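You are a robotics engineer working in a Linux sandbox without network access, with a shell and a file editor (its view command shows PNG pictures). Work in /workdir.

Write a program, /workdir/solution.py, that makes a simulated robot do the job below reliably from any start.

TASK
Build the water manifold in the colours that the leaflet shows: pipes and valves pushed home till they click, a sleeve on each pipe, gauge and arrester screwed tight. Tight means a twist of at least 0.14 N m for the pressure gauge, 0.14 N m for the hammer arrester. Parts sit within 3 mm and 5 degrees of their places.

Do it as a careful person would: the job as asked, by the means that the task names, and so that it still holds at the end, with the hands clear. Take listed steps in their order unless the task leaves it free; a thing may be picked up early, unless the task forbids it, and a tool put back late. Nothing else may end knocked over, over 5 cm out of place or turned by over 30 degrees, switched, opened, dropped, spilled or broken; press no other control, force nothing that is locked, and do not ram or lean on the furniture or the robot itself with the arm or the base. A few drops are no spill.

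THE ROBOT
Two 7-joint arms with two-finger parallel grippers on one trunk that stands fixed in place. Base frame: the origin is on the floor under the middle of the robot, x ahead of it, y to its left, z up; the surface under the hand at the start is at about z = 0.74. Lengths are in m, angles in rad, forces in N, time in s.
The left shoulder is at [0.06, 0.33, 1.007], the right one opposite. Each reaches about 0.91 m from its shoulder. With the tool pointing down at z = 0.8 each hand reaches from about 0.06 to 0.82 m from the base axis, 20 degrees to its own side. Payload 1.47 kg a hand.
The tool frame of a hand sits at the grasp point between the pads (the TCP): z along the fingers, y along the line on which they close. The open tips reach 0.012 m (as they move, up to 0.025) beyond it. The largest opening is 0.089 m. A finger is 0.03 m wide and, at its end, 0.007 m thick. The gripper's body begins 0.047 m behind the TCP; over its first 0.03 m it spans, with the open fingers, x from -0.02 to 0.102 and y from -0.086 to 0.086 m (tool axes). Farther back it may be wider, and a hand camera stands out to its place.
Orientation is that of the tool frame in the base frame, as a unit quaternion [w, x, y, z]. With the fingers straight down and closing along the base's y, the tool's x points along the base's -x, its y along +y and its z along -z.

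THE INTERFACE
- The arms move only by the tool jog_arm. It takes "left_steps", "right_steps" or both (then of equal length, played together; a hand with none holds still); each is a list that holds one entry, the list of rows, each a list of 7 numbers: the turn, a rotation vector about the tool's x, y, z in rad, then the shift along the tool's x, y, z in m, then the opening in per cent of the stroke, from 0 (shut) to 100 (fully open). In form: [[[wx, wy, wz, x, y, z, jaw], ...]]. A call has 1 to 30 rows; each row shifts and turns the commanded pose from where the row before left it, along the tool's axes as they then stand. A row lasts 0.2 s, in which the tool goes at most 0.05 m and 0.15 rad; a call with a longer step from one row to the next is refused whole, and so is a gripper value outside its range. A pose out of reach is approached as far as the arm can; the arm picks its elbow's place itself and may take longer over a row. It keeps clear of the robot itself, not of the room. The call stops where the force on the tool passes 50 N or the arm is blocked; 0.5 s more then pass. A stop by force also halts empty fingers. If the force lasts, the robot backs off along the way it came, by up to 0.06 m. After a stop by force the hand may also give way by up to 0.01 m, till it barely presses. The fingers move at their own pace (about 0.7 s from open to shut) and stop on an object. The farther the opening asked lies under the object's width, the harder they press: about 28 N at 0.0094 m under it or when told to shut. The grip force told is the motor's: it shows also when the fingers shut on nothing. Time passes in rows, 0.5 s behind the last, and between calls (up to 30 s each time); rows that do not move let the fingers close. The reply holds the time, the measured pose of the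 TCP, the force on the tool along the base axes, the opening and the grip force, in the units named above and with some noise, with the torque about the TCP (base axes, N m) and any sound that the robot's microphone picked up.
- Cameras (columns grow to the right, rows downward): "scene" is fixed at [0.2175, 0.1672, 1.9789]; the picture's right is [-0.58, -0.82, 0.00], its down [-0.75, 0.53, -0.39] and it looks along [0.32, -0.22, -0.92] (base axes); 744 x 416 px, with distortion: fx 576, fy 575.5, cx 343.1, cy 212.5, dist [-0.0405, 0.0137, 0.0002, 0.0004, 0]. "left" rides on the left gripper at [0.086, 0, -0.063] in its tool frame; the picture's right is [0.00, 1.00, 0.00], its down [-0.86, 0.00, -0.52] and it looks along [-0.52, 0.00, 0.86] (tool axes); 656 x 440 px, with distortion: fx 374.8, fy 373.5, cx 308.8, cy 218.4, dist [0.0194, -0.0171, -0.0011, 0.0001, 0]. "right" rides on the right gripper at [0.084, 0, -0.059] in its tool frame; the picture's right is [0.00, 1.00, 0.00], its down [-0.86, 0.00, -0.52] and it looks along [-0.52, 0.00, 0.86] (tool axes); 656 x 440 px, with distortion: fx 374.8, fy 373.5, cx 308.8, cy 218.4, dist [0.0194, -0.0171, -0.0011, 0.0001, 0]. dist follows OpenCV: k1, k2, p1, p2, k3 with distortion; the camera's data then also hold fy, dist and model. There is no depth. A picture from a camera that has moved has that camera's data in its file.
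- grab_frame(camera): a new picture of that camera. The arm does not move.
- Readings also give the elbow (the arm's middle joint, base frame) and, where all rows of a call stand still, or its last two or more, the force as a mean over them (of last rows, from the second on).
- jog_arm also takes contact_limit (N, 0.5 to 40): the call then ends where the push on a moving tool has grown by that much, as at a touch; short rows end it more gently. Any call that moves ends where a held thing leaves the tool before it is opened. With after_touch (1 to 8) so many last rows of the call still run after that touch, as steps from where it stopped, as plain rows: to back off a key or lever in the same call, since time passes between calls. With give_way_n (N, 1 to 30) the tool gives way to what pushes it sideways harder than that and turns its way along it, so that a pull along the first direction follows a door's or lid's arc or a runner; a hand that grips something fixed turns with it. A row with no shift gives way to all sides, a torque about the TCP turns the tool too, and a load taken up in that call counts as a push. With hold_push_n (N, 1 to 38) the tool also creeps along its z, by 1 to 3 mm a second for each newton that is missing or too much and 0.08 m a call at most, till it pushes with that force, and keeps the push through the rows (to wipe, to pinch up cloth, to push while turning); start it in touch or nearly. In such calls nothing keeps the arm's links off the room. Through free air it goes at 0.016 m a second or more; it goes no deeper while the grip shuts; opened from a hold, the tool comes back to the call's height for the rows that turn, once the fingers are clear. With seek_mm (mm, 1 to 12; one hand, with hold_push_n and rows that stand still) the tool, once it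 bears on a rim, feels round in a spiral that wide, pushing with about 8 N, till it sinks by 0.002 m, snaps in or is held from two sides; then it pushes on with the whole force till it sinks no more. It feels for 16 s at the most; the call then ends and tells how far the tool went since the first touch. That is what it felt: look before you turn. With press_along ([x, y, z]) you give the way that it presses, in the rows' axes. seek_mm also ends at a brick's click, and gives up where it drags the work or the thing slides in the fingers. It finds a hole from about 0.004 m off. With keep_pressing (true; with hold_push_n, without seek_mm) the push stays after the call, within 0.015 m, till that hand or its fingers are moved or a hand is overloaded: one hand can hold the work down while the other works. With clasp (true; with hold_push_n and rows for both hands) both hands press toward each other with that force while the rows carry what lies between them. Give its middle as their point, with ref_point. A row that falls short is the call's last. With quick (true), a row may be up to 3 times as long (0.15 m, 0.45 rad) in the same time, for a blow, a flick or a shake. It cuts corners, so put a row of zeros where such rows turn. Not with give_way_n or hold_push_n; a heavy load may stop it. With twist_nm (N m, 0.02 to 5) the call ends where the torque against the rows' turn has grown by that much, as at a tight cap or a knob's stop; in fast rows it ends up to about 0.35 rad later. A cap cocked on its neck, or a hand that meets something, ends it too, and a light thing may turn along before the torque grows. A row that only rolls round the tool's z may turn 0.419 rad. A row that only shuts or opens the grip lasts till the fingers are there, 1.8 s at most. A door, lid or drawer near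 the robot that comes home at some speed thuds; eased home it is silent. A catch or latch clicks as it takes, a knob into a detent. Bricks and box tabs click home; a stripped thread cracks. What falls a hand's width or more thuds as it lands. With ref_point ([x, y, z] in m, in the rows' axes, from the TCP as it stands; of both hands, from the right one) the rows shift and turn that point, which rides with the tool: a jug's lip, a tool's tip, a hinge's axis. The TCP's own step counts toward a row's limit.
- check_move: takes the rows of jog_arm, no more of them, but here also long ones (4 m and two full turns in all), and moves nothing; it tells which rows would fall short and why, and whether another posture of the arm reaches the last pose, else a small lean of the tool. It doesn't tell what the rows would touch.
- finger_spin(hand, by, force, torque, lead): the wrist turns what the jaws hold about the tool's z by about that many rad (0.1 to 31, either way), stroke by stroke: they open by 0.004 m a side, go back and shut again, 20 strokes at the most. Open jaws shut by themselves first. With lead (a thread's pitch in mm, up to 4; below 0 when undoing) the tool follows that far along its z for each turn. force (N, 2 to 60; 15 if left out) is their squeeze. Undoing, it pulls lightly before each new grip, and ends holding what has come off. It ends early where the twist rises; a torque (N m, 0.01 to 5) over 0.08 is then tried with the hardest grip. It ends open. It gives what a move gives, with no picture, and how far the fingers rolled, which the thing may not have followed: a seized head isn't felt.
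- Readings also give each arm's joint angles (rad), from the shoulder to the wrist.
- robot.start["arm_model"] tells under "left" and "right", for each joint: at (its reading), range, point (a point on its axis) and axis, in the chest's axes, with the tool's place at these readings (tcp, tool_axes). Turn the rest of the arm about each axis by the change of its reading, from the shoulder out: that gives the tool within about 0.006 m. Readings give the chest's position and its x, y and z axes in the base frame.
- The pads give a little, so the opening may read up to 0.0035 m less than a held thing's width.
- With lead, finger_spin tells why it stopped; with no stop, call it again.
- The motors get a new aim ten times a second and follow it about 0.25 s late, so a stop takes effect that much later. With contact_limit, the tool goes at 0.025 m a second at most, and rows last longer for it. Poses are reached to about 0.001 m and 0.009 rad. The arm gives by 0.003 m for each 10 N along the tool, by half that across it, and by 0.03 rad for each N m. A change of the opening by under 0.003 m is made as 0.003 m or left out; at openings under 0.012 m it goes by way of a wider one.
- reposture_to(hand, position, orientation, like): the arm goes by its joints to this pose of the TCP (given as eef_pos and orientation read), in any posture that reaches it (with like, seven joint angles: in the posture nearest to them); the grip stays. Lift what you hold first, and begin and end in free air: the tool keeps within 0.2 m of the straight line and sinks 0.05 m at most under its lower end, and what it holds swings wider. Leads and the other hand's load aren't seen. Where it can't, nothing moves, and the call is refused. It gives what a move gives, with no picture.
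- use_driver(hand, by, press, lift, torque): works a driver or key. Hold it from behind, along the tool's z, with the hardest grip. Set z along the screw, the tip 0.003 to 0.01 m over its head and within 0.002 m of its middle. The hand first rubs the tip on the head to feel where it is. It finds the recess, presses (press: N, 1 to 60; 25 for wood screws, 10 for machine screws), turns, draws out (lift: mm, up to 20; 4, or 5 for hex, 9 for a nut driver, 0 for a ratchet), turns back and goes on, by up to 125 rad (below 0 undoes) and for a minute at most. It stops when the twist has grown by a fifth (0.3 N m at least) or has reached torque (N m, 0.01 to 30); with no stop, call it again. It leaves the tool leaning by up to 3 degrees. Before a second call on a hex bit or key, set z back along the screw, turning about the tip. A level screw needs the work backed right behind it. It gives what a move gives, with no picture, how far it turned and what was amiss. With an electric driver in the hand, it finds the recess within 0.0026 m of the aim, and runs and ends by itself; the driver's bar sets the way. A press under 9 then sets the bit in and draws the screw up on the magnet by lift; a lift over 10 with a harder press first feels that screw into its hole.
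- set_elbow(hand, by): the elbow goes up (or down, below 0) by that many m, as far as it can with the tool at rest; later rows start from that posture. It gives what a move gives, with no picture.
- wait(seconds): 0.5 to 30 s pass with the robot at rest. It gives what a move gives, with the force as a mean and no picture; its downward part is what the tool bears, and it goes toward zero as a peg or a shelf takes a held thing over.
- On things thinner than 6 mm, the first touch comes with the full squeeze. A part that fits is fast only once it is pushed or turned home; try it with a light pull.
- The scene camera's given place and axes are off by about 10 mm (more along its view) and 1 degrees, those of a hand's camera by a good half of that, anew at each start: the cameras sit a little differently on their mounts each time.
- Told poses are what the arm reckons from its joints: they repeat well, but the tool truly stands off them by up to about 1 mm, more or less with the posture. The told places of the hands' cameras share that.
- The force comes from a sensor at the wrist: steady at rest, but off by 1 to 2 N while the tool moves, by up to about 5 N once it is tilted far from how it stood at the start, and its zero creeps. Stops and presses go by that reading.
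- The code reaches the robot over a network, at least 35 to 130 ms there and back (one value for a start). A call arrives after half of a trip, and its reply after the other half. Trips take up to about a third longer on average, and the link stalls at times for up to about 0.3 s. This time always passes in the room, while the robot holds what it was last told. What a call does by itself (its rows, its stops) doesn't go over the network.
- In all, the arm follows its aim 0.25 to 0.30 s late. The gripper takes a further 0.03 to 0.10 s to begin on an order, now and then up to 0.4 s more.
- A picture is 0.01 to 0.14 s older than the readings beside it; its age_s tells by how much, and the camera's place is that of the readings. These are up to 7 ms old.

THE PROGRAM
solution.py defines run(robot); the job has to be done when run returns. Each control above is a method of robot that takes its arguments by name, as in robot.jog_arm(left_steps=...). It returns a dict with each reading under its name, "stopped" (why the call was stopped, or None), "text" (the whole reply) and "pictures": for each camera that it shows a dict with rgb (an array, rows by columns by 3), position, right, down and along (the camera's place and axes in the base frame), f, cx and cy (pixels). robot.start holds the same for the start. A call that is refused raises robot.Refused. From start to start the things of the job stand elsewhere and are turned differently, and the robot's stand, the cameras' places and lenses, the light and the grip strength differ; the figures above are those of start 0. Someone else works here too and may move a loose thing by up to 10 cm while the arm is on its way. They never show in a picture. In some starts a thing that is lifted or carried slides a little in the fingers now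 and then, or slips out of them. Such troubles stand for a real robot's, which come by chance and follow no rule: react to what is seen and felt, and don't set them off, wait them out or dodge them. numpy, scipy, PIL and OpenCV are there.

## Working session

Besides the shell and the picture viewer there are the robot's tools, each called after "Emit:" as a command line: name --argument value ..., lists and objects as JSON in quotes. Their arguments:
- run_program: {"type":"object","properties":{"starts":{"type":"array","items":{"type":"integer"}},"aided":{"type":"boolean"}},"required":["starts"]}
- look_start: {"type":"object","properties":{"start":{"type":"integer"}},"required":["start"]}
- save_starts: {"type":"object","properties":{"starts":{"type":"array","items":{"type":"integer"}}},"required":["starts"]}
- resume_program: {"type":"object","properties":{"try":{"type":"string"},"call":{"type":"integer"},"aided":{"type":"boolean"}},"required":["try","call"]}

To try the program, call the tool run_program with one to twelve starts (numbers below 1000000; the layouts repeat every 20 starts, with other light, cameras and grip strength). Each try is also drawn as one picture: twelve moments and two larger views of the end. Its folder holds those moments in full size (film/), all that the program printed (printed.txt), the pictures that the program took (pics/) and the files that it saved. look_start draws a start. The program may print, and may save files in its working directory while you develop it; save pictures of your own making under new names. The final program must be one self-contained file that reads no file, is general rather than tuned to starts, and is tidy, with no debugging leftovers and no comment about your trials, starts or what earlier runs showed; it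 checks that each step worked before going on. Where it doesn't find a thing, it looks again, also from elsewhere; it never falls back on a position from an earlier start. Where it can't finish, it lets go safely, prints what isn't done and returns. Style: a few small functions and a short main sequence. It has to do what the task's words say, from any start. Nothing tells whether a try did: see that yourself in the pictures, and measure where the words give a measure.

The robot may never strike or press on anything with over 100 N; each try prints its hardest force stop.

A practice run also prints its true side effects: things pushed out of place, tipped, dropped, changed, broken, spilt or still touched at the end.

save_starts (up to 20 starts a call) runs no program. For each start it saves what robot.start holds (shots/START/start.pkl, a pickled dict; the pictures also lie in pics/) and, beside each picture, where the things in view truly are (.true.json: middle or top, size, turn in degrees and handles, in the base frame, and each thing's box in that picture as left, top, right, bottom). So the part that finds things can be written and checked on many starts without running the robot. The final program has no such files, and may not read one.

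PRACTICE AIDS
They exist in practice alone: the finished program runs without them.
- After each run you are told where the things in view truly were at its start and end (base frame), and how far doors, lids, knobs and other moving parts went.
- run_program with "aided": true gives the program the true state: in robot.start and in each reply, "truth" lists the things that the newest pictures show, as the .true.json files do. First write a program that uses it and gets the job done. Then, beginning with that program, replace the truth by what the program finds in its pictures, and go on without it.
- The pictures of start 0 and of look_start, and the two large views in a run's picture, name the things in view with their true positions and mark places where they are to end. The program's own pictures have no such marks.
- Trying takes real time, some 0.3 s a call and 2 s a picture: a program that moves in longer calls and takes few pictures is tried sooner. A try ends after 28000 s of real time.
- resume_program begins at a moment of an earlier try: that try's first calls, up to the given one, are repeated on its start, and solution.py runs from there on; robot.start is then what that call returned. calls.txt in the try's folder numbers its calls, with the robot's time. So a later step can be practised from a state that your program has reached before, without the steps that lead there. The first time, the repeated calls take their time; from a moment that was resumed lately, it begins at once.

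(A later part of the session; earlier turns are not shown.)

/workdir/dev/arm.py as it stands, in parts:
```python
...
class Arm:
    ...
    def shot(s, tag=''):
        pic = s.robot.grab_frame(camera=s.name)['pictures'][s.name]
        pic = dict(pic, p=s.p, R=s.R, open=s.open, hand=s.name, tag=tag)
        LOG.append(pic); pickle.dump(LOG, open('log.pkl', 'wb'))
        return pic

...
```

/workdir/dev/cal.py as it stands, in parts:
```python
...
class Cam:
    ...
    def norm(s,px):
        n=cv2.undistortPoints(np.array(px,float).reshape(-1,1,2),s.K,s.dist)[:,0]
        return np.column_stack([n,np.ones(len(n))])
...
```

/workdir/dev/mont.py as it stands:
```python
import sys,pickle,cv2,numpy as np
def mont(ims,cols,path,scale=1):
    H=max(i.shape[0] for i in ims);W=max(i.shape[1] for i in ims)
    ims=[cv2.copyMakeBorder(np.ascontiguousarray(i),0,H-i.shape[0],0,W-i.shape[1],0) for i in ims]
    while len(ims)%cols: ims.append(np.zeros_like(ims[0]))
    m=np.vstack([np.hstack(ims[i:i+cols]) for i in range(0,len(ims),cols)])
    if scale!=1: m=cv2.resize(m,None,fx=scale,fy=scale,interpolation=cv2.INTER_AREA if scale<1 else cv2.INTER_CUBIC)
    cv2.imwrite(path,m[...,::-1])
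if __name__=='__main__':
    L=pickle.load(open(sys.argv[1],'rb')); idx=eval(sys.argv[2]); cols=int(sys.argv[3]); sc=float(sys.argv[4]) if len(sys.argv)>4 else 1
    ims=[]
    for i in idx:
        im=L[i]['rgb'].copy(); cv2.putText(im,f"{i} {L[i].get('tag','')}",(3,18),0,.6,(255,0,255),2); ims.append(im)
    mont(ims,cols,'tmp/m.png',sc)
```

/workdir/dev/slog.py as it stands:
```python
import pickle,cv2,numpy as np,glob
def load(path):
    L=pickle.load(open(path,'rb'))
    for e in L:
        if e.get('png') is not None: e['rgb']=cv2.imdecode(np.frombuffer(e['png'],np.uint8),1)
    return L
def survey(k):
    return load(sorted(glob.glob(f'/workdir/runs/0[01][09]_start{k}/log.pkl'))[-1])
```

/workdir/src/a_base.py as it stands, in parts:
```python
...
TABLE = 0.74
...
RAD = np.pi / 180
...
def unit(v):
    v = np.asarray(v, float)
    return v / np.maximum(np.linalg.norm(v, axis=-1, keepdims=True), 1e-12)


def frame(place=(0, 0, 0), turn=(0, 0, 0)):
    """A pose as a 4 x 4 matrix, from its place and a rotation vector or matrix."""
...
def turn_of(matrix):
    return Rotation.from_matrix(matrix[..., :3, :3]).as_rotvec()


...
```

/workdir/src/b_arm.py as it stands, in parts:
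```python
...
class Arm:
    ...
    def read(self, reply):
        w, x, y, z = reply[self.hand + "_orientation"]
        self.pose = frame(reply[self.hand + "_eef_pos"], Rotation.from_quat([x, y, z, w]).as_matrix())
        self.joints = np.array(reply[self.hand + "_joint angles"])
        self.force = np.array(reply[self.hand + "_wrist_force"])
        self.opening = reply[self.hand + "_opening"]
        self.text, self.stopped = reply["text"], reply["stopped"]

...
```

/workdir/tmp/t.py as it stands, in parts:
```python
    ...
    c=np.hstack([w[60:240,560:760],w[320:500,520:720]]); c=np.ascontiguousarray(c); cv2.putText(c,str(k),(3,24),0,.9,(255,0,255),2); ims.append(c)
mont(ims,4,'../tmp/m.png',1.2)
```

View /workdir/tmp/m.png

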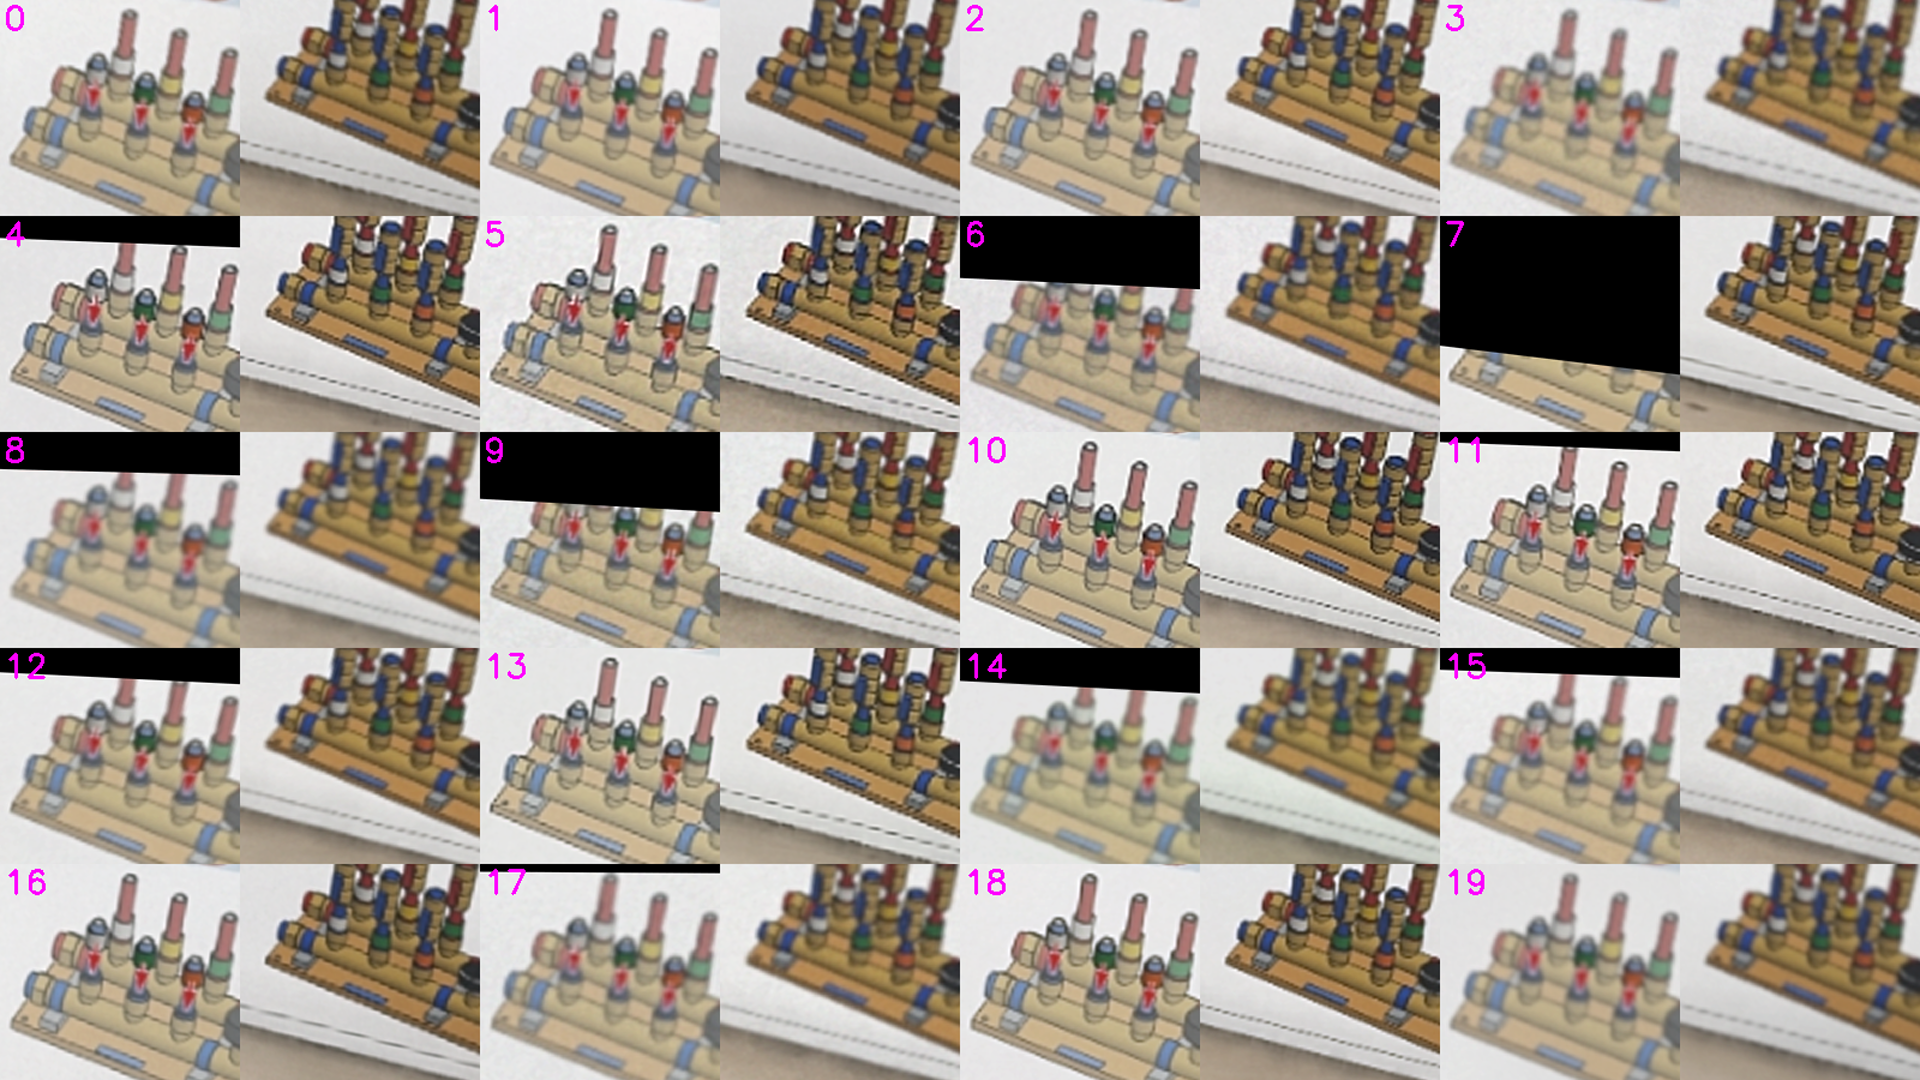

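```bash
cd /workdir
stat -c '%y %n' runs/010_start1?/log.pkl runs/009_start0/log.pkl | cut -c12-19,36- ; cat shots/1/pics/000_scene.true.json | head -c 700; echo; cd dev && cat > x.py <<'E'
from slog import *
np.set_printoptions(precision=0,suppress=True,linewidth=200)
for k in (0,2,5,10,14):
    L=survey(k)
    print(k,[tuple(int(v) for v in np.median(e['rgb'][:290].reshape(-1,3),0)) for e in L[:12]])
    print('  finger',[tuple(int(v) for v in np.median(e['rgb'][400:430,70:100].reshape(-1,3),0)) for e in L[:12]])
print({k:v for k,v in L[0].items() if k not in('rgb','png')})
E
python3 x.py
```

```text
21:17:08 runs/010_start10/log.pkl
21:16:46 runs/010_start11/log.pkl
21:16:51 runs/010_start12/log.pkl
21:16:50 runs/010_start13/log.pkl
21:16:52 runs/010_start14/log.pkl
21:17:05 runs/010_start15/log.pkl
21:16:33 runs/010_start16/log.pkl
21:16:29 runs/010_start17/log.pkl
21:16:32 runs/010_start18/log.pkl
21:16:34 runs/010_start19/log.pkl
21:14:36 runs/009_start0/log.pkl
{"time_s": 0.0, "things": [{"name": "marker sleeve", "centre": [0.487, 0.298, 0.75], "size": [0.024, 0.022, 0.02], "yaw": 141.0, "tilt": 0, "foot_top_z": [0.74, 0.76], "box": [215, 172, 226, 186]}, {"name": "marker sleeve", "centre": [0.829, 0.162, 0.75], "size": [0.024, 0.022, 0.02], "yaw": 85.0, "tilt": 0, "foot_top_z": [0.74, 0.76], "box": [377, 89, 389, 104]}, {"name": "marker sleeve", "centre": [0.498, -0.025, 0.75], "size": [0.024, 0.022, 0.02], "yaw": 87.0, "tilt": 0, "foot_top_z": [0.74, 0.76], "box": [344, 273, 356, 287]}, {"name": "marker sleeve", "centre": [0.702, 0.222, 0.75], "size": [0.024, 0.022, 0.02], "yaw": -90.0, "tilt": 0, "foot_top_z": [0.74, 0.76], "box": [314, 116, 325
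0 [(180, 170, 143), (156, 146, 120), (159, 147, 120), (154, 144, 118), (166, 155, 125), (176, 164, 134), (150, 135, 107), (152, 134, 106), (157, 140, 111), (166, 149, 119), (165, 147, 117), (149, 132, 105)]
  finger [(29, 28, 23), (28, 27, 23), (35, 34, 30), (29, 29, 26), (27, 26, 20), (44, 45, 42), (31, 28, 23), (33, 30, 26), (37, 36, 33), (39, 38, 35), (25, 22, 16), (38, 37, 34)]
2 [(191, 165, 135), (160, 136, 111), (175, 149, 121), (179, 153, 126), (163, 138, 110), (162, 138, 112), (200, 180, 155), (182, 162, 137), (189, 167, 144), (214, 191, 166), (195, 173, 148), (184, 165, 141)]
  finger [(37, 32, 27), (33, 29, 24), (39, 34, 30), (40, 35, 30), (31, 25, 19), (44, 40, 37), (32, 26, 19), (35, 30, 23), (38, 33, 26), (41, 36, 29), (33, 28, 23), (37, 32, 26)]
5 [(141, 136, 115), (134, 126, 108), (126, 118, 101), (120, 113, 96), (120, 113, 95), (134, 126, 106), (140, 131, 114), (141, 131, 113), (135, 125, 108), (145, 137, 120), (153, 142, 123), (133, 125, 108)]
  finger [(19, 18, 15), (26, 24, 19), (26, 24, 20), (20, 19, 16), (23, 21, 16), (27, 25, 21), (27, 27, 25), (29, 28, 27), (34, 34, 34), (37, 39, 40), (20, 17, 13), (34, 36, 35)]
10 [(152, 137, 114), (136, 120, 101), (131, 115, 96), (139, 123, 103), (147, 130, 107), (144, 128, 106), (153, 138, 124), (134, 119, 106), (167, 147, 132), (169, 152, 136), (154, 136, 121), (139, 124, 110)]
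  finger [(30, 27, 24), (28, 25, 22), (29, 26, 23), (31, 28, 25), (31, 27, 22), (38, 37, 35), (35, 33, 33), (31, 28, 28), (47, 46, 47), (50, 49, 51), (28, 24, 21), (41, 40, 41)]
14 [(151, 145, 124), (121, 115, 97), (118, 112, 94), (132, 126, 107), (131, 124, 104), (138, 130, 109), (178, 169, 146), (182, 172, 147), (170, 159, 136), (199, 189, 165), (175, 164, 140), (166, 157, 135)]
  finger [(21, 20, 16), (23, 22, 17), (25, 24, 20), (24, 24, 20), (24, 22, 17), (28, 27, 23), (38, 37, 34), (40, 39, 36), (46, 47, 45), (56, 58, 58), (30, 27, 22), (46, 48, 47)]
{'position': array([0., 0., 1.]), 'right': array([ 0., -1.,  0.]), 'down': array([-1., -0.,  0.]), 'along': array([-0., -0., -1.]), 'f': 374.8, 'cx': 308.8, 'cy': 218.4, 'fy': 373.5, 'dist': array([ 0., -0., -0.,  0.,  0.]), 'model': 'radial', 'age_s': 0.047, 'pose': array([[ 1., -0.,  0.,  0.],
       [ 0., -1., -0.,  0.],
       [ 0.,  0., -1.,  1.],
       [ 0.,  0.,  0.,  1.]]), 'opening': 0.0888, 'hand': 'left'}
```

```bash
cd /workdir && cat > src/c_picture.py <<'E'


# ---------------------------------------------------------------- pictures

class Picture:
    """A hand camera's picture without distortion, and where it was taken from."""

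    def __init__(self, shot, arm):
        self.arm, self.tool, self.opening = arm, arm.pose, arm.opening
        self.lens = np.array([[shot["f"], 0, shot["cx"]], [0, shot["fy"], shot["cy"]], [0, 0, 1]])
        self.rgb = cv2.undistort(shot["rgb"], self.lens, np.array(shot["dist"], float))
        self.told = frame(shot["position"], turn_of(np.transpose([shot["right"], shot["down"], shot["along"]])))

    @property
    def camera(self):
        return self.told @ frame(self.arm.mount_error[:3], self.arm.mount_error[3:])

    def project(self, points):
        """The pixels of points in the base frame, and their depths."""
        camera = self.camera
        local = (points - camera[:3, 3]) @ (camera[:3, :3] @ self.lens.T)
        depth = np.maximum(local[..., 2], 1e-3)
        return local[..., :2] / depth[..., None], depth

    def rays(self, pixels):
        return unit(np.column_stack([pixels, np.ones(len(pixels))]) @ np.linalg.inv(self.lens).T)

    def on_plane(self, pixels, height):
        camera = self.camera
        rays = self.rays(pixels) @ camera[:3, :3].T
        return camera[:3, 3] + rays * ((height - camera[2, 3]) / np.minimum(rays[:, 2:], -0.05))


def matched_rays(pictures):
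    """Marks that show in two pictures: the two told camera poses and the two rays of each."""
    finder, marks, pairs = cv2.SIFT_create(contrastThreshold=0.008, enable_precise_upscale=True), [], []
    for picture in pictures:
        grey = cv2.cvtColor(picture.rgb, cv2.COLOR_RGB2GRAY)
        lit = cv2.erode(np.uint8(cv2.blur(grey, (7, 7)) > 0.4 * np.median(grey)), np.ones((9, 9)))
        spots, looks = finder.detectAndCompute(grey, lit)
        pixels = np.array([spot.pt for spot in spots])
        marks.append((picture, picture.rays(pixels), picture.on_plane(pixels, TABLE), looks))
    for (one, rays_a, spots_a, looks_a), (two, rays_b, spots_b, looks_b) in itertools.combinations(marks, 2):
        near = np.uint8(np.linalg.norm(spots_a[:, None] - spots_b, axis=2) < 0.05)
        for match in cv2.BFMatcher().knnMatch(looks_a, looks_b, k=2, mask=near):
            if len(match) == 2 and match[0].distance < 0.7 * match[1].distance:
                pairs.append((one.told, two.told, rays_a[match[0].queryIdx], rays_b[match[0].trainIdx]))
    return [np.array(column) for column in zip(*pairs)]


def calibrate(arm, pictures):
    """Finds how the camera sits on its mount: rays to one mark must meet, most of them on the bench."""
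    poses_a, poses_b, rays_a, rays_b = matched_rays(pictures)

    def misses(error, bench_weight):
        first, second = (poses @ frame(error[:3], error[3:]) for poses in (poses_a, poses_b))
        a, b = (first[:, :3, :3] @ rays_a[..., None])[..., 0], (second[:, :3, :3] @ rays_b[..., None])[..., 0]
        base, normal = second[:, :3, 3] - first[:, :3, 3], np.cross(a, b)
        sine = np.linalg.norm(normal, axis=1)
        height = first[:, 2, 3] + a[:, 2] * (np.cross(base, b) * normal).sum(1) / sine ** 2
        return 1000 * np.concatenate([(unit(normal) * base).sum(1), bench_weight * sine * (height - TABLE)])

    for scale, bench_weight in ((3, 0), (1, 0), (1, 1), (0.4, 1)):
        arm.mount_error = least_squares(misses, arm.mount_error, loss="cauchy", f_scale=scale,
                                        x_scale=0.01, args=(bench_weight,)).x
    return misses
E
cat > dev/sv.py <<'E'
import glob,types,pickle,os,json,time
from slog import *
exec(''.join(open(f).read() for f in sorted(glob.glob('/workdir/src/*.py'))))
np.set_printoptions(precision=2,suppress=True,linewidth=200)
def pics(k,cal=True,L=None):
    L=L or survey(k); arms={h:types.SimpleNamespace(hand=h,mount_error=np.zeros(6),bench_colour=None,held=None) for h in('left','right')}; P=[]
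    for e in L:
        a=arms[e['hand']]; a.pose=e['pose']; a.opening=e['opening']; P.append(Picture(e,a))
    if cal:
        C=pickle.load(open('/workdir/tmp/cal.pkl','rb'))
        for h in arms:
            arms[h].mount_error=C[k,h]
            arms[h].bench_colour=np.median(np.vstack([p.rgb[:280:4,::4].reshape(-1,3) for p in P[:12] if p.arm.hand==h]),0)
    return arms,P
def truth(k): return json.load(open(f'/workdir/shots/{k}/pics/000_scene.true.json'))['things']
E
cd dev && cat > x.py <<'E'
from sv import *
C={}
for k in range(20):
    arms,P=pics(k,False)
    for h,a in arms.items():
        t=time.time(); m=calibrate(a,[p for p in P[:12] if p.arm is a]); e=a.mount_error.copy(); C[k,h]=e
        r=m(e,1); n=len(r)//2
        e2=least_squares(m,e,loss='cauchy',f_scale=.4,x_scale=.01,args=(0,)).x
        ok=(abs(r[:n])<1); tb=ok&(abs(r[n:])<1.5)
        print(k,h[0],e[:3]*1000,e[3:]/RAD,'n',n,ok.sum(),tb.sum(),'med %.2f %.2f'%(np.median(abs(r[:n][ok])),np.median(abs(r[n:][tb]))),'free',(e2-e)[:3]*1000,(e2-e)[3:]/RAD,'%.1fs'%(time.time()-t))
pickle.dump(C,open('../tmp/cal.pkl','wb'))
E
python3 x.py
```

```text
0 l [-2.63  1.41 -7.39] [-0.12  0.41  0.16] n 1057 439 259 med 0.27 0.21 free [ 0.02 -0.33  0.08] [-0.05 -0.   -0.  ] 1.6s
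0 r [ -3.49   1.16 -18.5 ] [ 0.17  0.44 -0.45] n 1581 1048 328 med 0.21 0.37 free [ 0.34 -0.61 -0.15] [-0.08 -0.04  0.  ] 0.8s
1 l [ 3.62  3.08 -1.82] [ 1.16 -0.53  0.31] n 909 485 260 med 0.28 0.37 free [-0.18  0.17  0.83] [0.01 0.03 0.01] 0.5s
1 r [-3.68 -6.27  2.75] [-0.41 -0.08  0.62] n 1404 955 345 med 0.25 0.18 free [-0.12  0.1  -0.15] [0.01 0.01 0.01] 0.8s
2 l [ 0.69 -3.98  0.14] [ 0.58 -0.67  0.19] n 1086 618 249 med 0.30 0.28 free [-0.25 -0.98 -0.56] [-0.14  0.01 -0.02] 0.7s
2 r [ 1.47  3.96 -4.22] [0.65 0.09 0.07] n 1327 805 340 med 0.25 0.26 free [ 0.16 -0.46  0.01] [-0.06 -0.02 -0.01] 0.9s
3 l [ 1.55  5.51 -3.54] [-0.59 -0.09 -0.07] n 948 546 261 med 0.23 0.30 free [-0.09  0.18  0.35] [0.02 0.01 0.01] 0.7s
3 r [ 1.54 -2.49 -6.76] [ 0.13 -0.09 -0.33] n 1226 664 219 med 0.37 0.56 free [ 0.21 -1.87 -1.31] [-0.25 -0.02  0.02] 1.0s
4 l [ 0.67 -6.78 15.03] [-0.59 -0.89  0.16] n 971 575 313 med 0.22 0.21 free [-0.07  0.16  0.17] [0.02 0.01 0.01] 0.6s
4 r [ 2.19 -0.54  6.48] [-0.32 -0.39 -0.14] n 1144 630 272 med 0.33 0.38 free [-0.71  1.17  0.73] [ 0.18  0.07 -0.01] 0.7s
5 l [ 3.48  6.22 -0.6 ] [ 0.74 -0.14  0.19] n 1413 694 242 med 0.38 0.44 free [-2.25 -0.62 -1.06] [-0.11  0.24 -0.04] 0.9s
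5 r [  2.78  -1.34 -17.12] [0.36 0.35 0.24] n 978 426 222 med 0.39 0.37 free [ 0.34 -0.19 -0.93] [-0.01 -0.04  0.04] 1.6s
6 l [ 1.63  6.68 13.24] [0.65 0.54 0.42] n 1130 706 250 med 0.24 0.32 free [-0.13  0.39  0.38] [0.06 0.02 0.  ] 0.7s
6 r [ 4.11 -2.11 21.88] [-0.52 -0.15  0.75] n 1026 454 166 med 0.34 0.41 free [-0.21 -0.36 -0.44] [-0.05  0.02  0.01] 1.8s
7 l [0.51 8.65 0.17] [ 0.3   0.06 -0.23] n 1191 572 138 med 0.31 0.24 free [-0.19 -0.05 -0.34] [ 0.01  0.03 -0.01] 2.1s
7 r [ 2.28 -0.81  7.53] [ 0.37  0.15 -0.45] n 924 599 339 med 0.23 0.17 free [ 0.1  -0.04  0.02] [-0.   -0.01 -0.  ] 0.6s
8 l [-2.28 -1.38  2.58] [ 0.6   0.12 -0.46] n 1454 1039 293 med 0.26 0.46 free [-0.02  0.06  0.01] [0.02 0.01 0.  ] 0.9s
8 r [-3.1  -5.17 10.04] [-0.03  0.    0.08] n 1186 645 355 med 0.37 0.35 free [ 1.07 -0.73 -0.78] [-0.12 -0.12  0.02] 0.8s
9 l [-3.17  1.65  3.2 ] [ 0.14 -0.16  0.32] n 1336 819 231 med 0.23 0.26 free [ 0.01  0.38 -0.16] [ 0.06  0.   -0.01] 0.9s
9 r [ 0.56  4.24 12.95] [0.4  0.33 0.32] n 920 331 134 med 0.45 0.60 free [ 1.51 -2.26 -0.84] [-0.45 -0.15  0.04] 1.7s
10 l [-3.25 -9.24  4.17] [ 0.04  0.44 -0.38] n 1181 623 241 med 0.30 0.35 free [-0.14 -0.14  0.3 ] [-0.03  0.02  0.02] 1.2s
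10 r [-5.53  0.09  3.52] [-0.36 -0.61  0.28] n 967 570 229 med 0.19 0.17 free [-0.02 -0.18 -0.09] [-0.02  0.    0.  ] 0.7s
11 l [-4.81  1.52  1.48] [-0.01 -0.52  0.38] n 1033 634 313 med 0.26 0.25 free [ 0.06 -0.04  0.34] [-0.01 -0.    0.02] 0.6s
11 r [ 2.02  6.16 -0.67] [0.19 0.06 0.41] n 1042 598 239 med 0.26 0.26 free [-0.17  0.28  0.1 ] [0.04 0.01 0.  ] 0.8s
12 l [-4.17 -0.17  4.  ] [-0.24 -0.19 -0.18] n 1177 780 261 med 0.31 0.36 free [0.22 0.6  0.23] [ 0.11 -0.01 -0.  ] 0.7s
12 r [ 3.36 -4.38 10.8 ] [-0.06 -0.34  0.39] n 1009 594 364 med 0.29 0.42 free [-0.03  0.28  0.62] [ 0.05 -0.01 -0.02] 0.6s
13 l [-0.63 -0.99 -8.09] [-0.33  0.43  0.16] n 1127 510 154 med 0.25 0.17 free [-0.17  0.08 -0.09] [ 0.01  0.02 -0.01] 1.9s
13 r [ -0.78  -3.61 -14.38] [-0.19 -0.57  0.41] n 1080 675 274 med 0.23 0.22 free [ 0.04 -0.24 -0.18] [-0.03 -0.    0.  ] 0.7s
14 l [ 1.91  1.67 -3.89] [ 0.27 -0.23 -0.22] n 1403 881 239 med 0.26 0.27 free [-0.44 -0.81 -0.27] [-0.11  0.05  0.01] 0.9s
14 r [-3.07  1.42 -1.55] [ 0.16 -0.27 -0.18] n 1175 682 318 med 0.23 0.19 free [ 0.09 -0.07  0.06] [-0.01 -0.02  0.  ] 0.8s
15 l [-0.25 -1.6   7.77] [ 0.39  0.2  -0.46] n 1478 814 143 med 0.24 0.38 free [-0.22 -0.18 -0.15] [-0.02  0.03  0.  ] 2.6s
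15 r [-0.73  4.33  1.42] [0.45 0.86 0.07] n 915 478 242 med 0.37 0.34 free [ 0.97 -1.29 -1.28] [-0.21 -0.08  0.02] 0.7s
16 l [ 3.79 -1.29  4.07] [ 0.19 -0.38  0.29] n 1026 625 262 med 0.24 0.18 free [-0.11  0.01 -0.07] [-0.01  0.01 -0.02] 0.7s
16 r [-3.36  1.22  2.65] [-0.34 -0.8   0.57] n 1193 758 334 med 0.25 0.30 free [-0.2  -0.29 -0.5 ] [-0.04  0.02  0.01] 0.8s
17 l [0.26 1.   1.53] [ 0.56 -0.33  0.05] n 1312 906 294 med 0.25 0.24 free [-0.26  0.05 -0.25] [ 0.    0.03 -0.01] 0.7s
17 r [ 8.14 -2.69 -9.03] [-0.2  -0.15 -0.25] n 1159 599 289 med 0.32 0.26 free [-0.   -0.24 -0.04] [-0.02 -0.01 -0.03] 0.9s
18 l [ 3.85 -1.43 -0.82] [ 0.31 -0.39  0.04] n 1019 568 228 med 0.23 0.25 free [-0.04 -0.31 -0.26] [-0.05  0.   -0.01] 0.7s
18 r [-10.12   3.64   7.84] [ 0.71 -0.51  0.28] n 1062 689 275 med 0.20 0.16 free [ 0.02 -0.15 -0.11] [-0.02 -0.    0.01] 0.8s
19 l [-8.02 -0.78  4.67] [ 0.09 -0.09 -0.54] n 1010 433 224 med 0.31 0.22 free [-0.03  0.04  0.  ] [-0.    0.01  0.01] 1.4s
19 r [-5.44  8.22 -7.68] [-0.25  0.25 -0.33] n 1349 935 371 med 0.23 0.31 free [-0.05  0.11 -0.13] [ 0.02  0.   -0.  ] 0.9s
```

```bash
cd /workdir/dev && cat > x.py <<'E'
from sv import *
from mont import mont
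# white-balanced orthophoto per start, median over views
ims=[]
xs,ys=np.meshgrid(np.arange(1.0,.26,-.002),np.arange(.66,-.66,-.002),indexing='ij')
G=np.stack([xs,ys,xs*0+.755],-1)
for k in range(20):
    arms,P=pics(k); best=np.full(xs.shape,-9.); out=np.zeros(xs.shape+(3,),np.float32)
    for p in P[:12]:
        px,d=p.project(G); u,v=px[...,0],px[...,1]
        ok=(u>3)&(u<650)&(v>3)&(v<435)&~((v>280)&((u<190)|(u>425)))
        s=np.where(ok,unit(p.camera[:3,3]-G)[...,2],-9)
        w=cv2.remap(p.rgb,u.astype('f4'),v.astype('f4'),1)/p.arm.bench_colour*(160,150,135)
        out[s>best]=w[s>best]; best=np.maximum(best,s)
    im=np.clip(out,0,255).astype(np.uint8); cv2.putText(im,str(k),(3,24),0,.9,(255,0,255),2); ims.append(im)
mont(ims[:9],3,'../tmp/m.png',1); mont(ims[9:],3,'../tmp/m1.png',1)
E
python3 x.py
```

```text
(no output)
```

View /workdir/tmp/m.png

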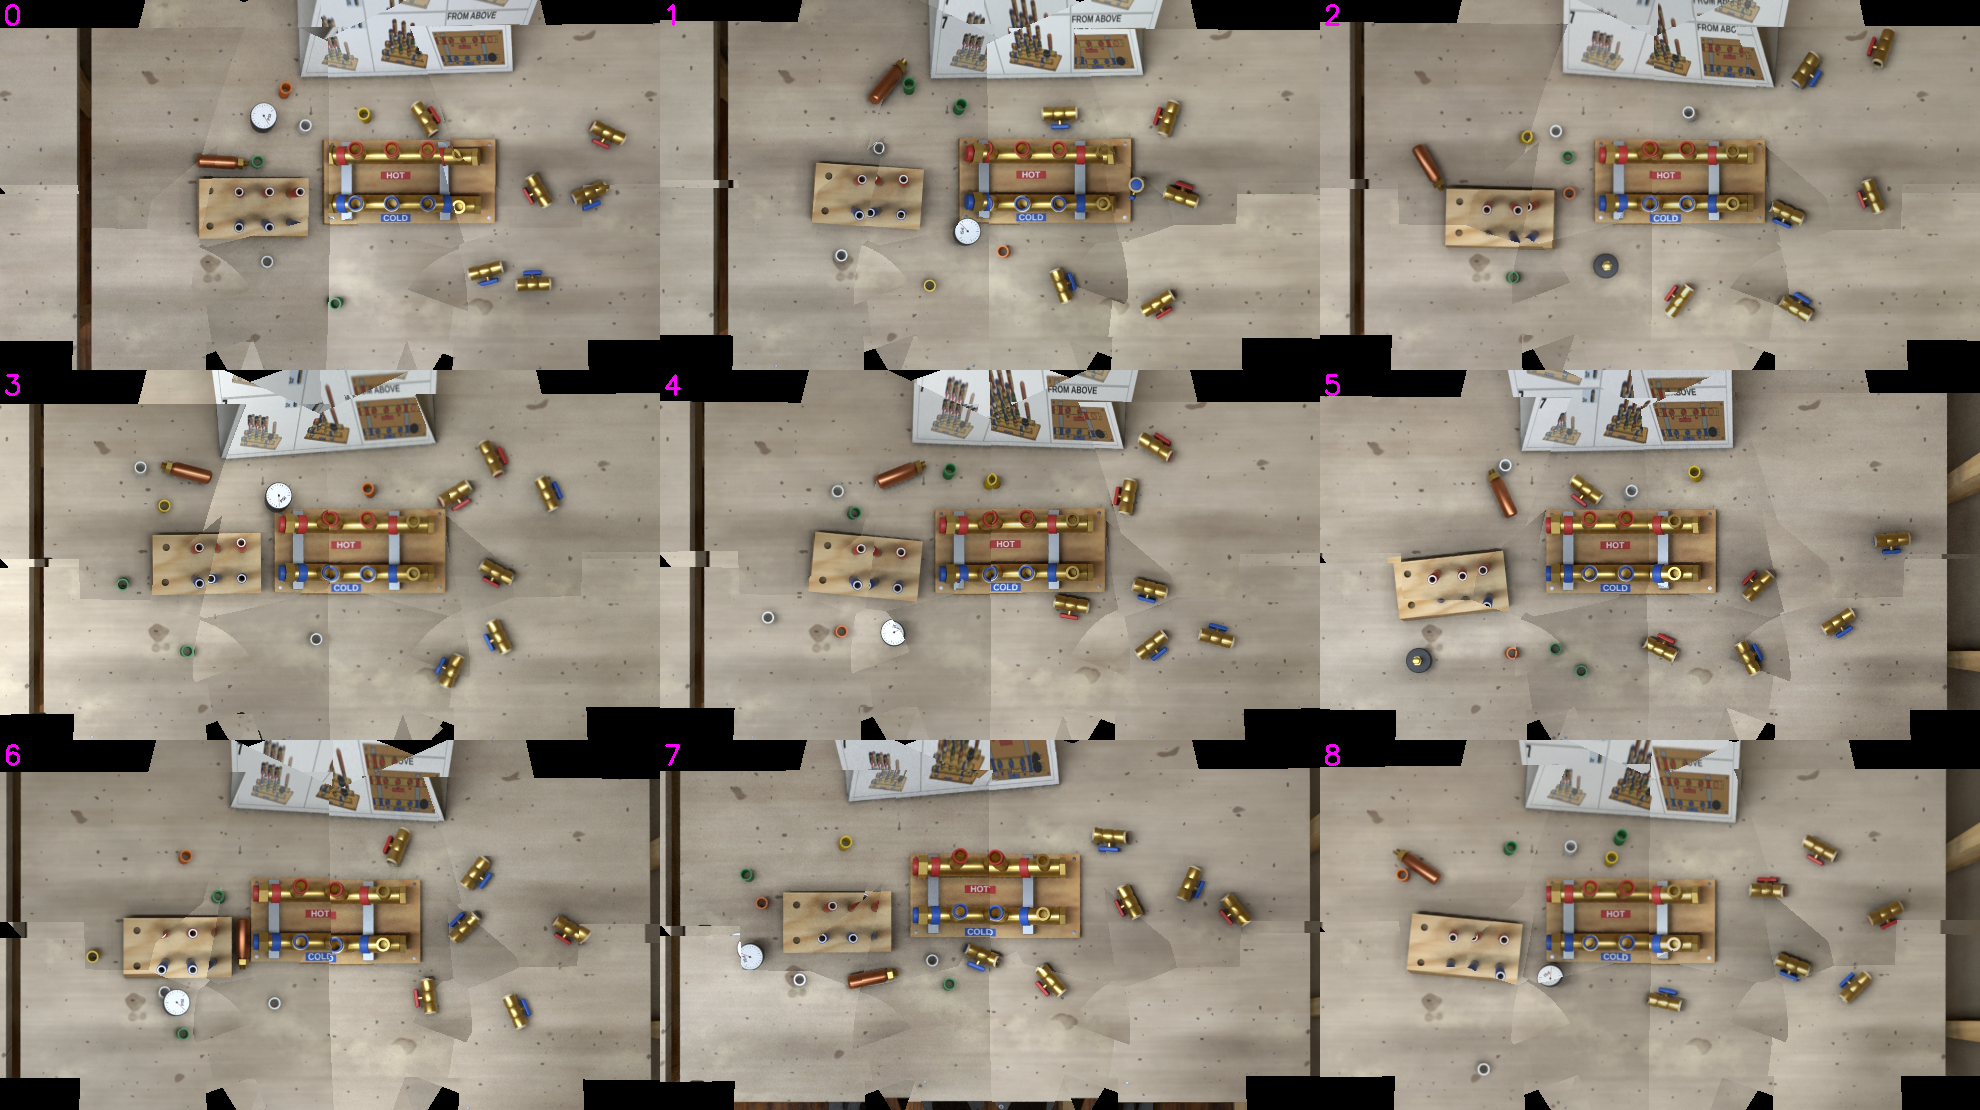

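View /workdir/tmp/m1.png

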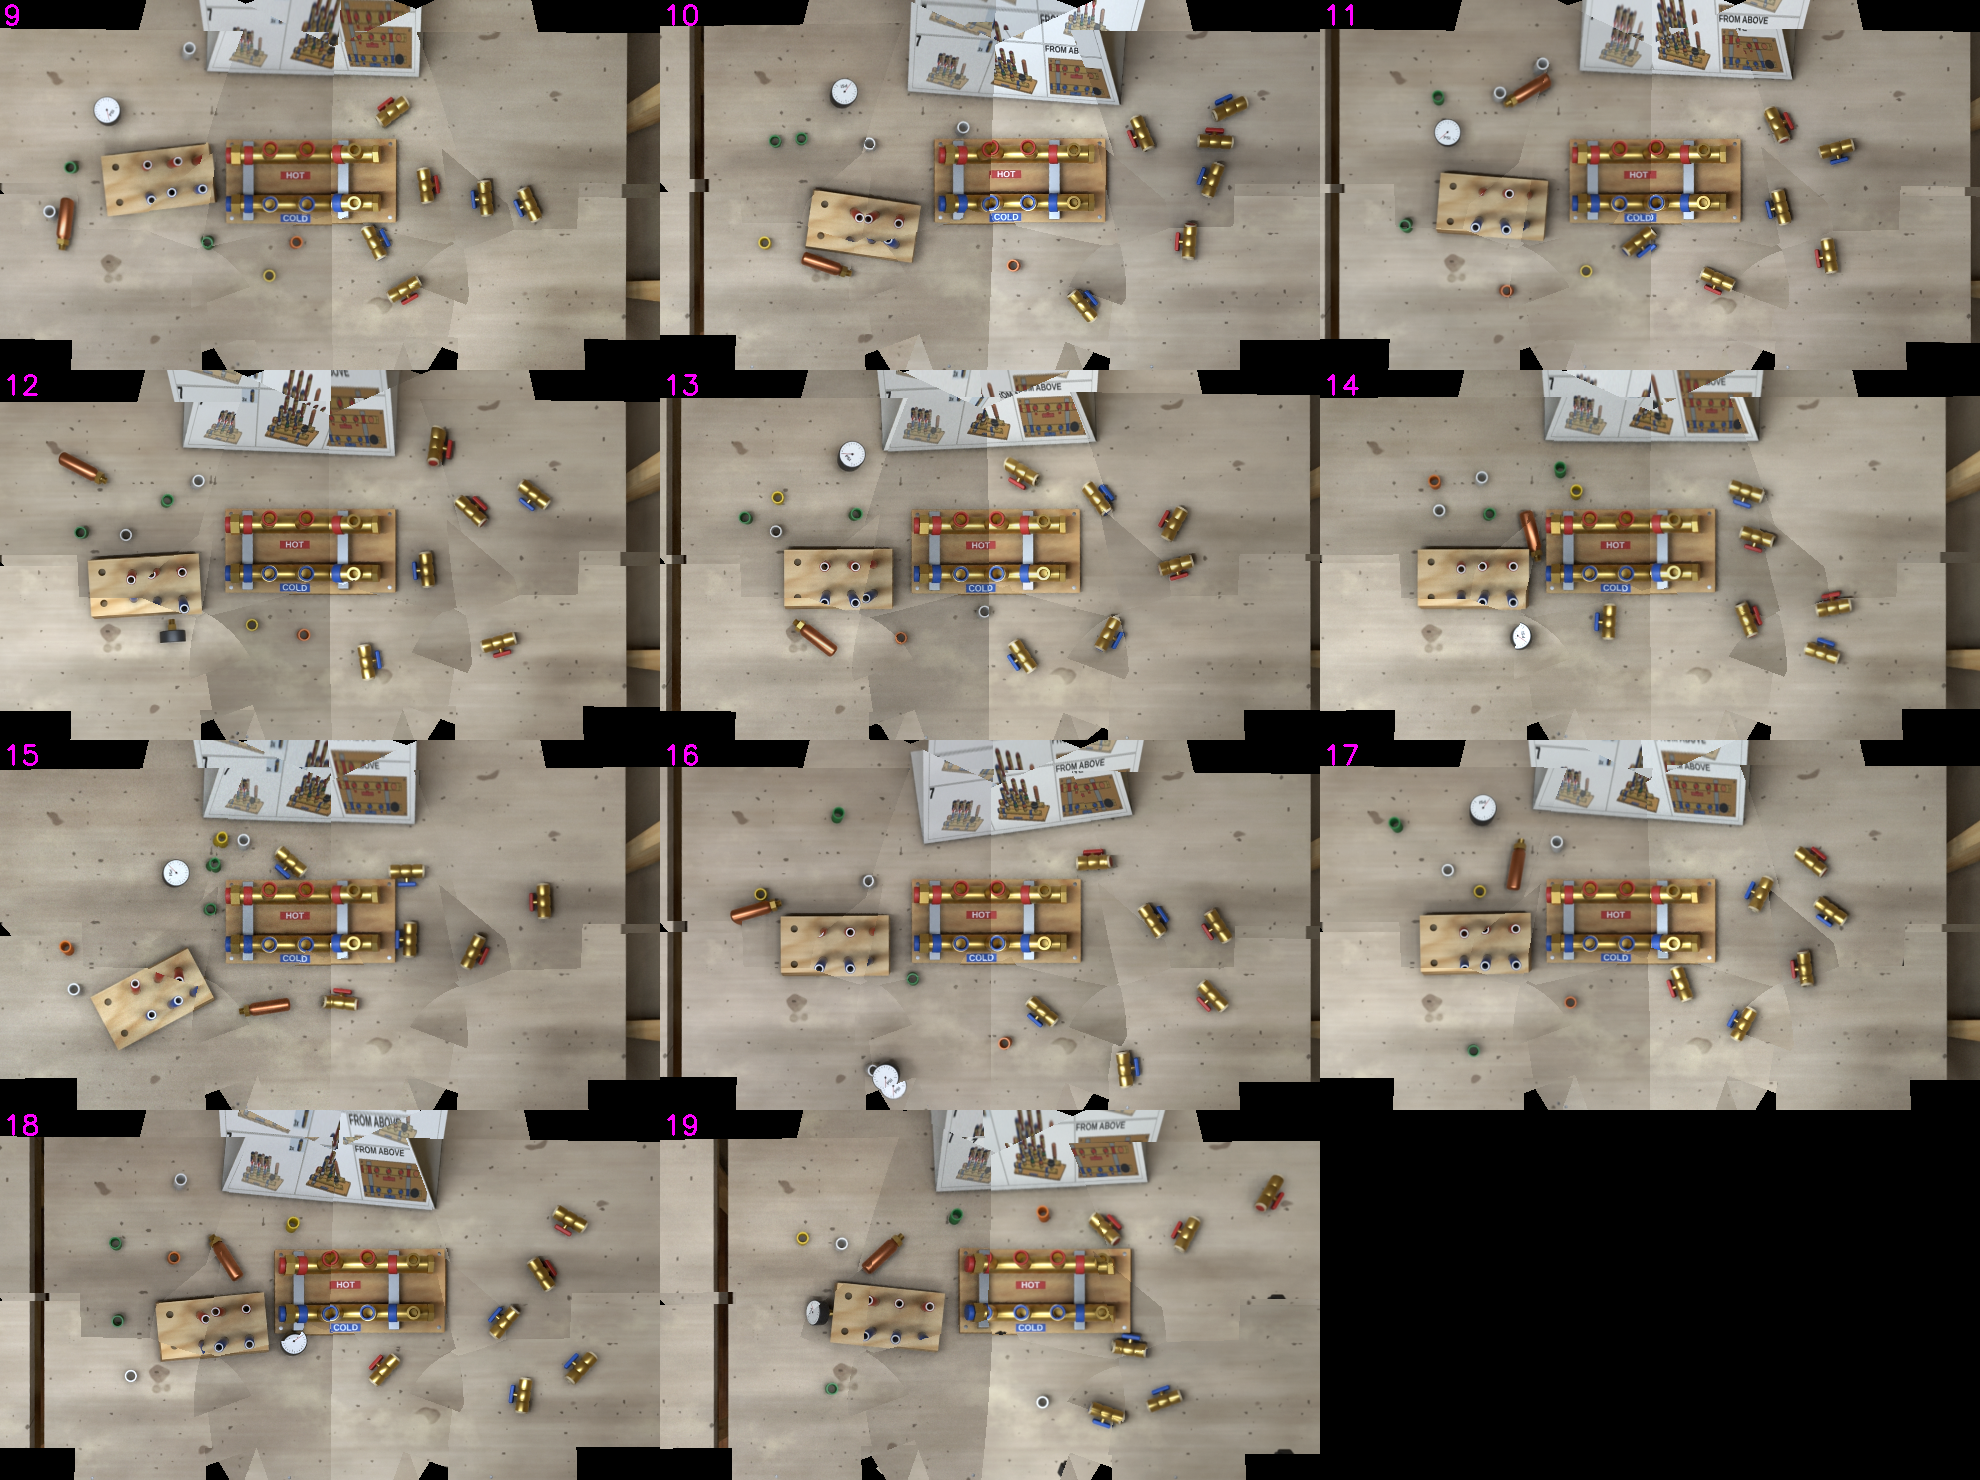

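```bash
cd /workdir
cd dev && cat > x.py <<'E'
from sv import *
from mont import mont
ims=[]
def crop(k,pt,idx,r=.075,s=330):
    arms,P=pics(k)
    for i in idx:
        p=P[i]; (px,),(d,)=p.project(np.array([pt])); h=r*375/d
        M=np.array([[2*h/s,0,px[0]-h],[0,2*h/s,px[1]-h]])
        ims.append(np.clip(cv2.warpAffine(p.rgb,M,(s,s),flags=cv2.INTER_CUBIC|cv2.WARP_INVERSE_MAP)/p.arm.bench_colour*(170,160,145),0,255).astype(np.uint8))
crop(6,(.595,.175,.755),[2,4,5],.09)
crop(14,(.665,.235,.755),[1,2,5],.09)
crop(12,(.47,.315,.765),[0,4,5],.05)
crop(19,(.605,.345,.765),[0,4,5],.05)
crop(2,(.47,.09,.765),[3,4,9],.05)
crop(2,(.57,-.27,.765),[6,9,11],.07)
mont(ims,6,'../tmp/m.png',1)
E
python3 x.py
```

```text
(no output)
```

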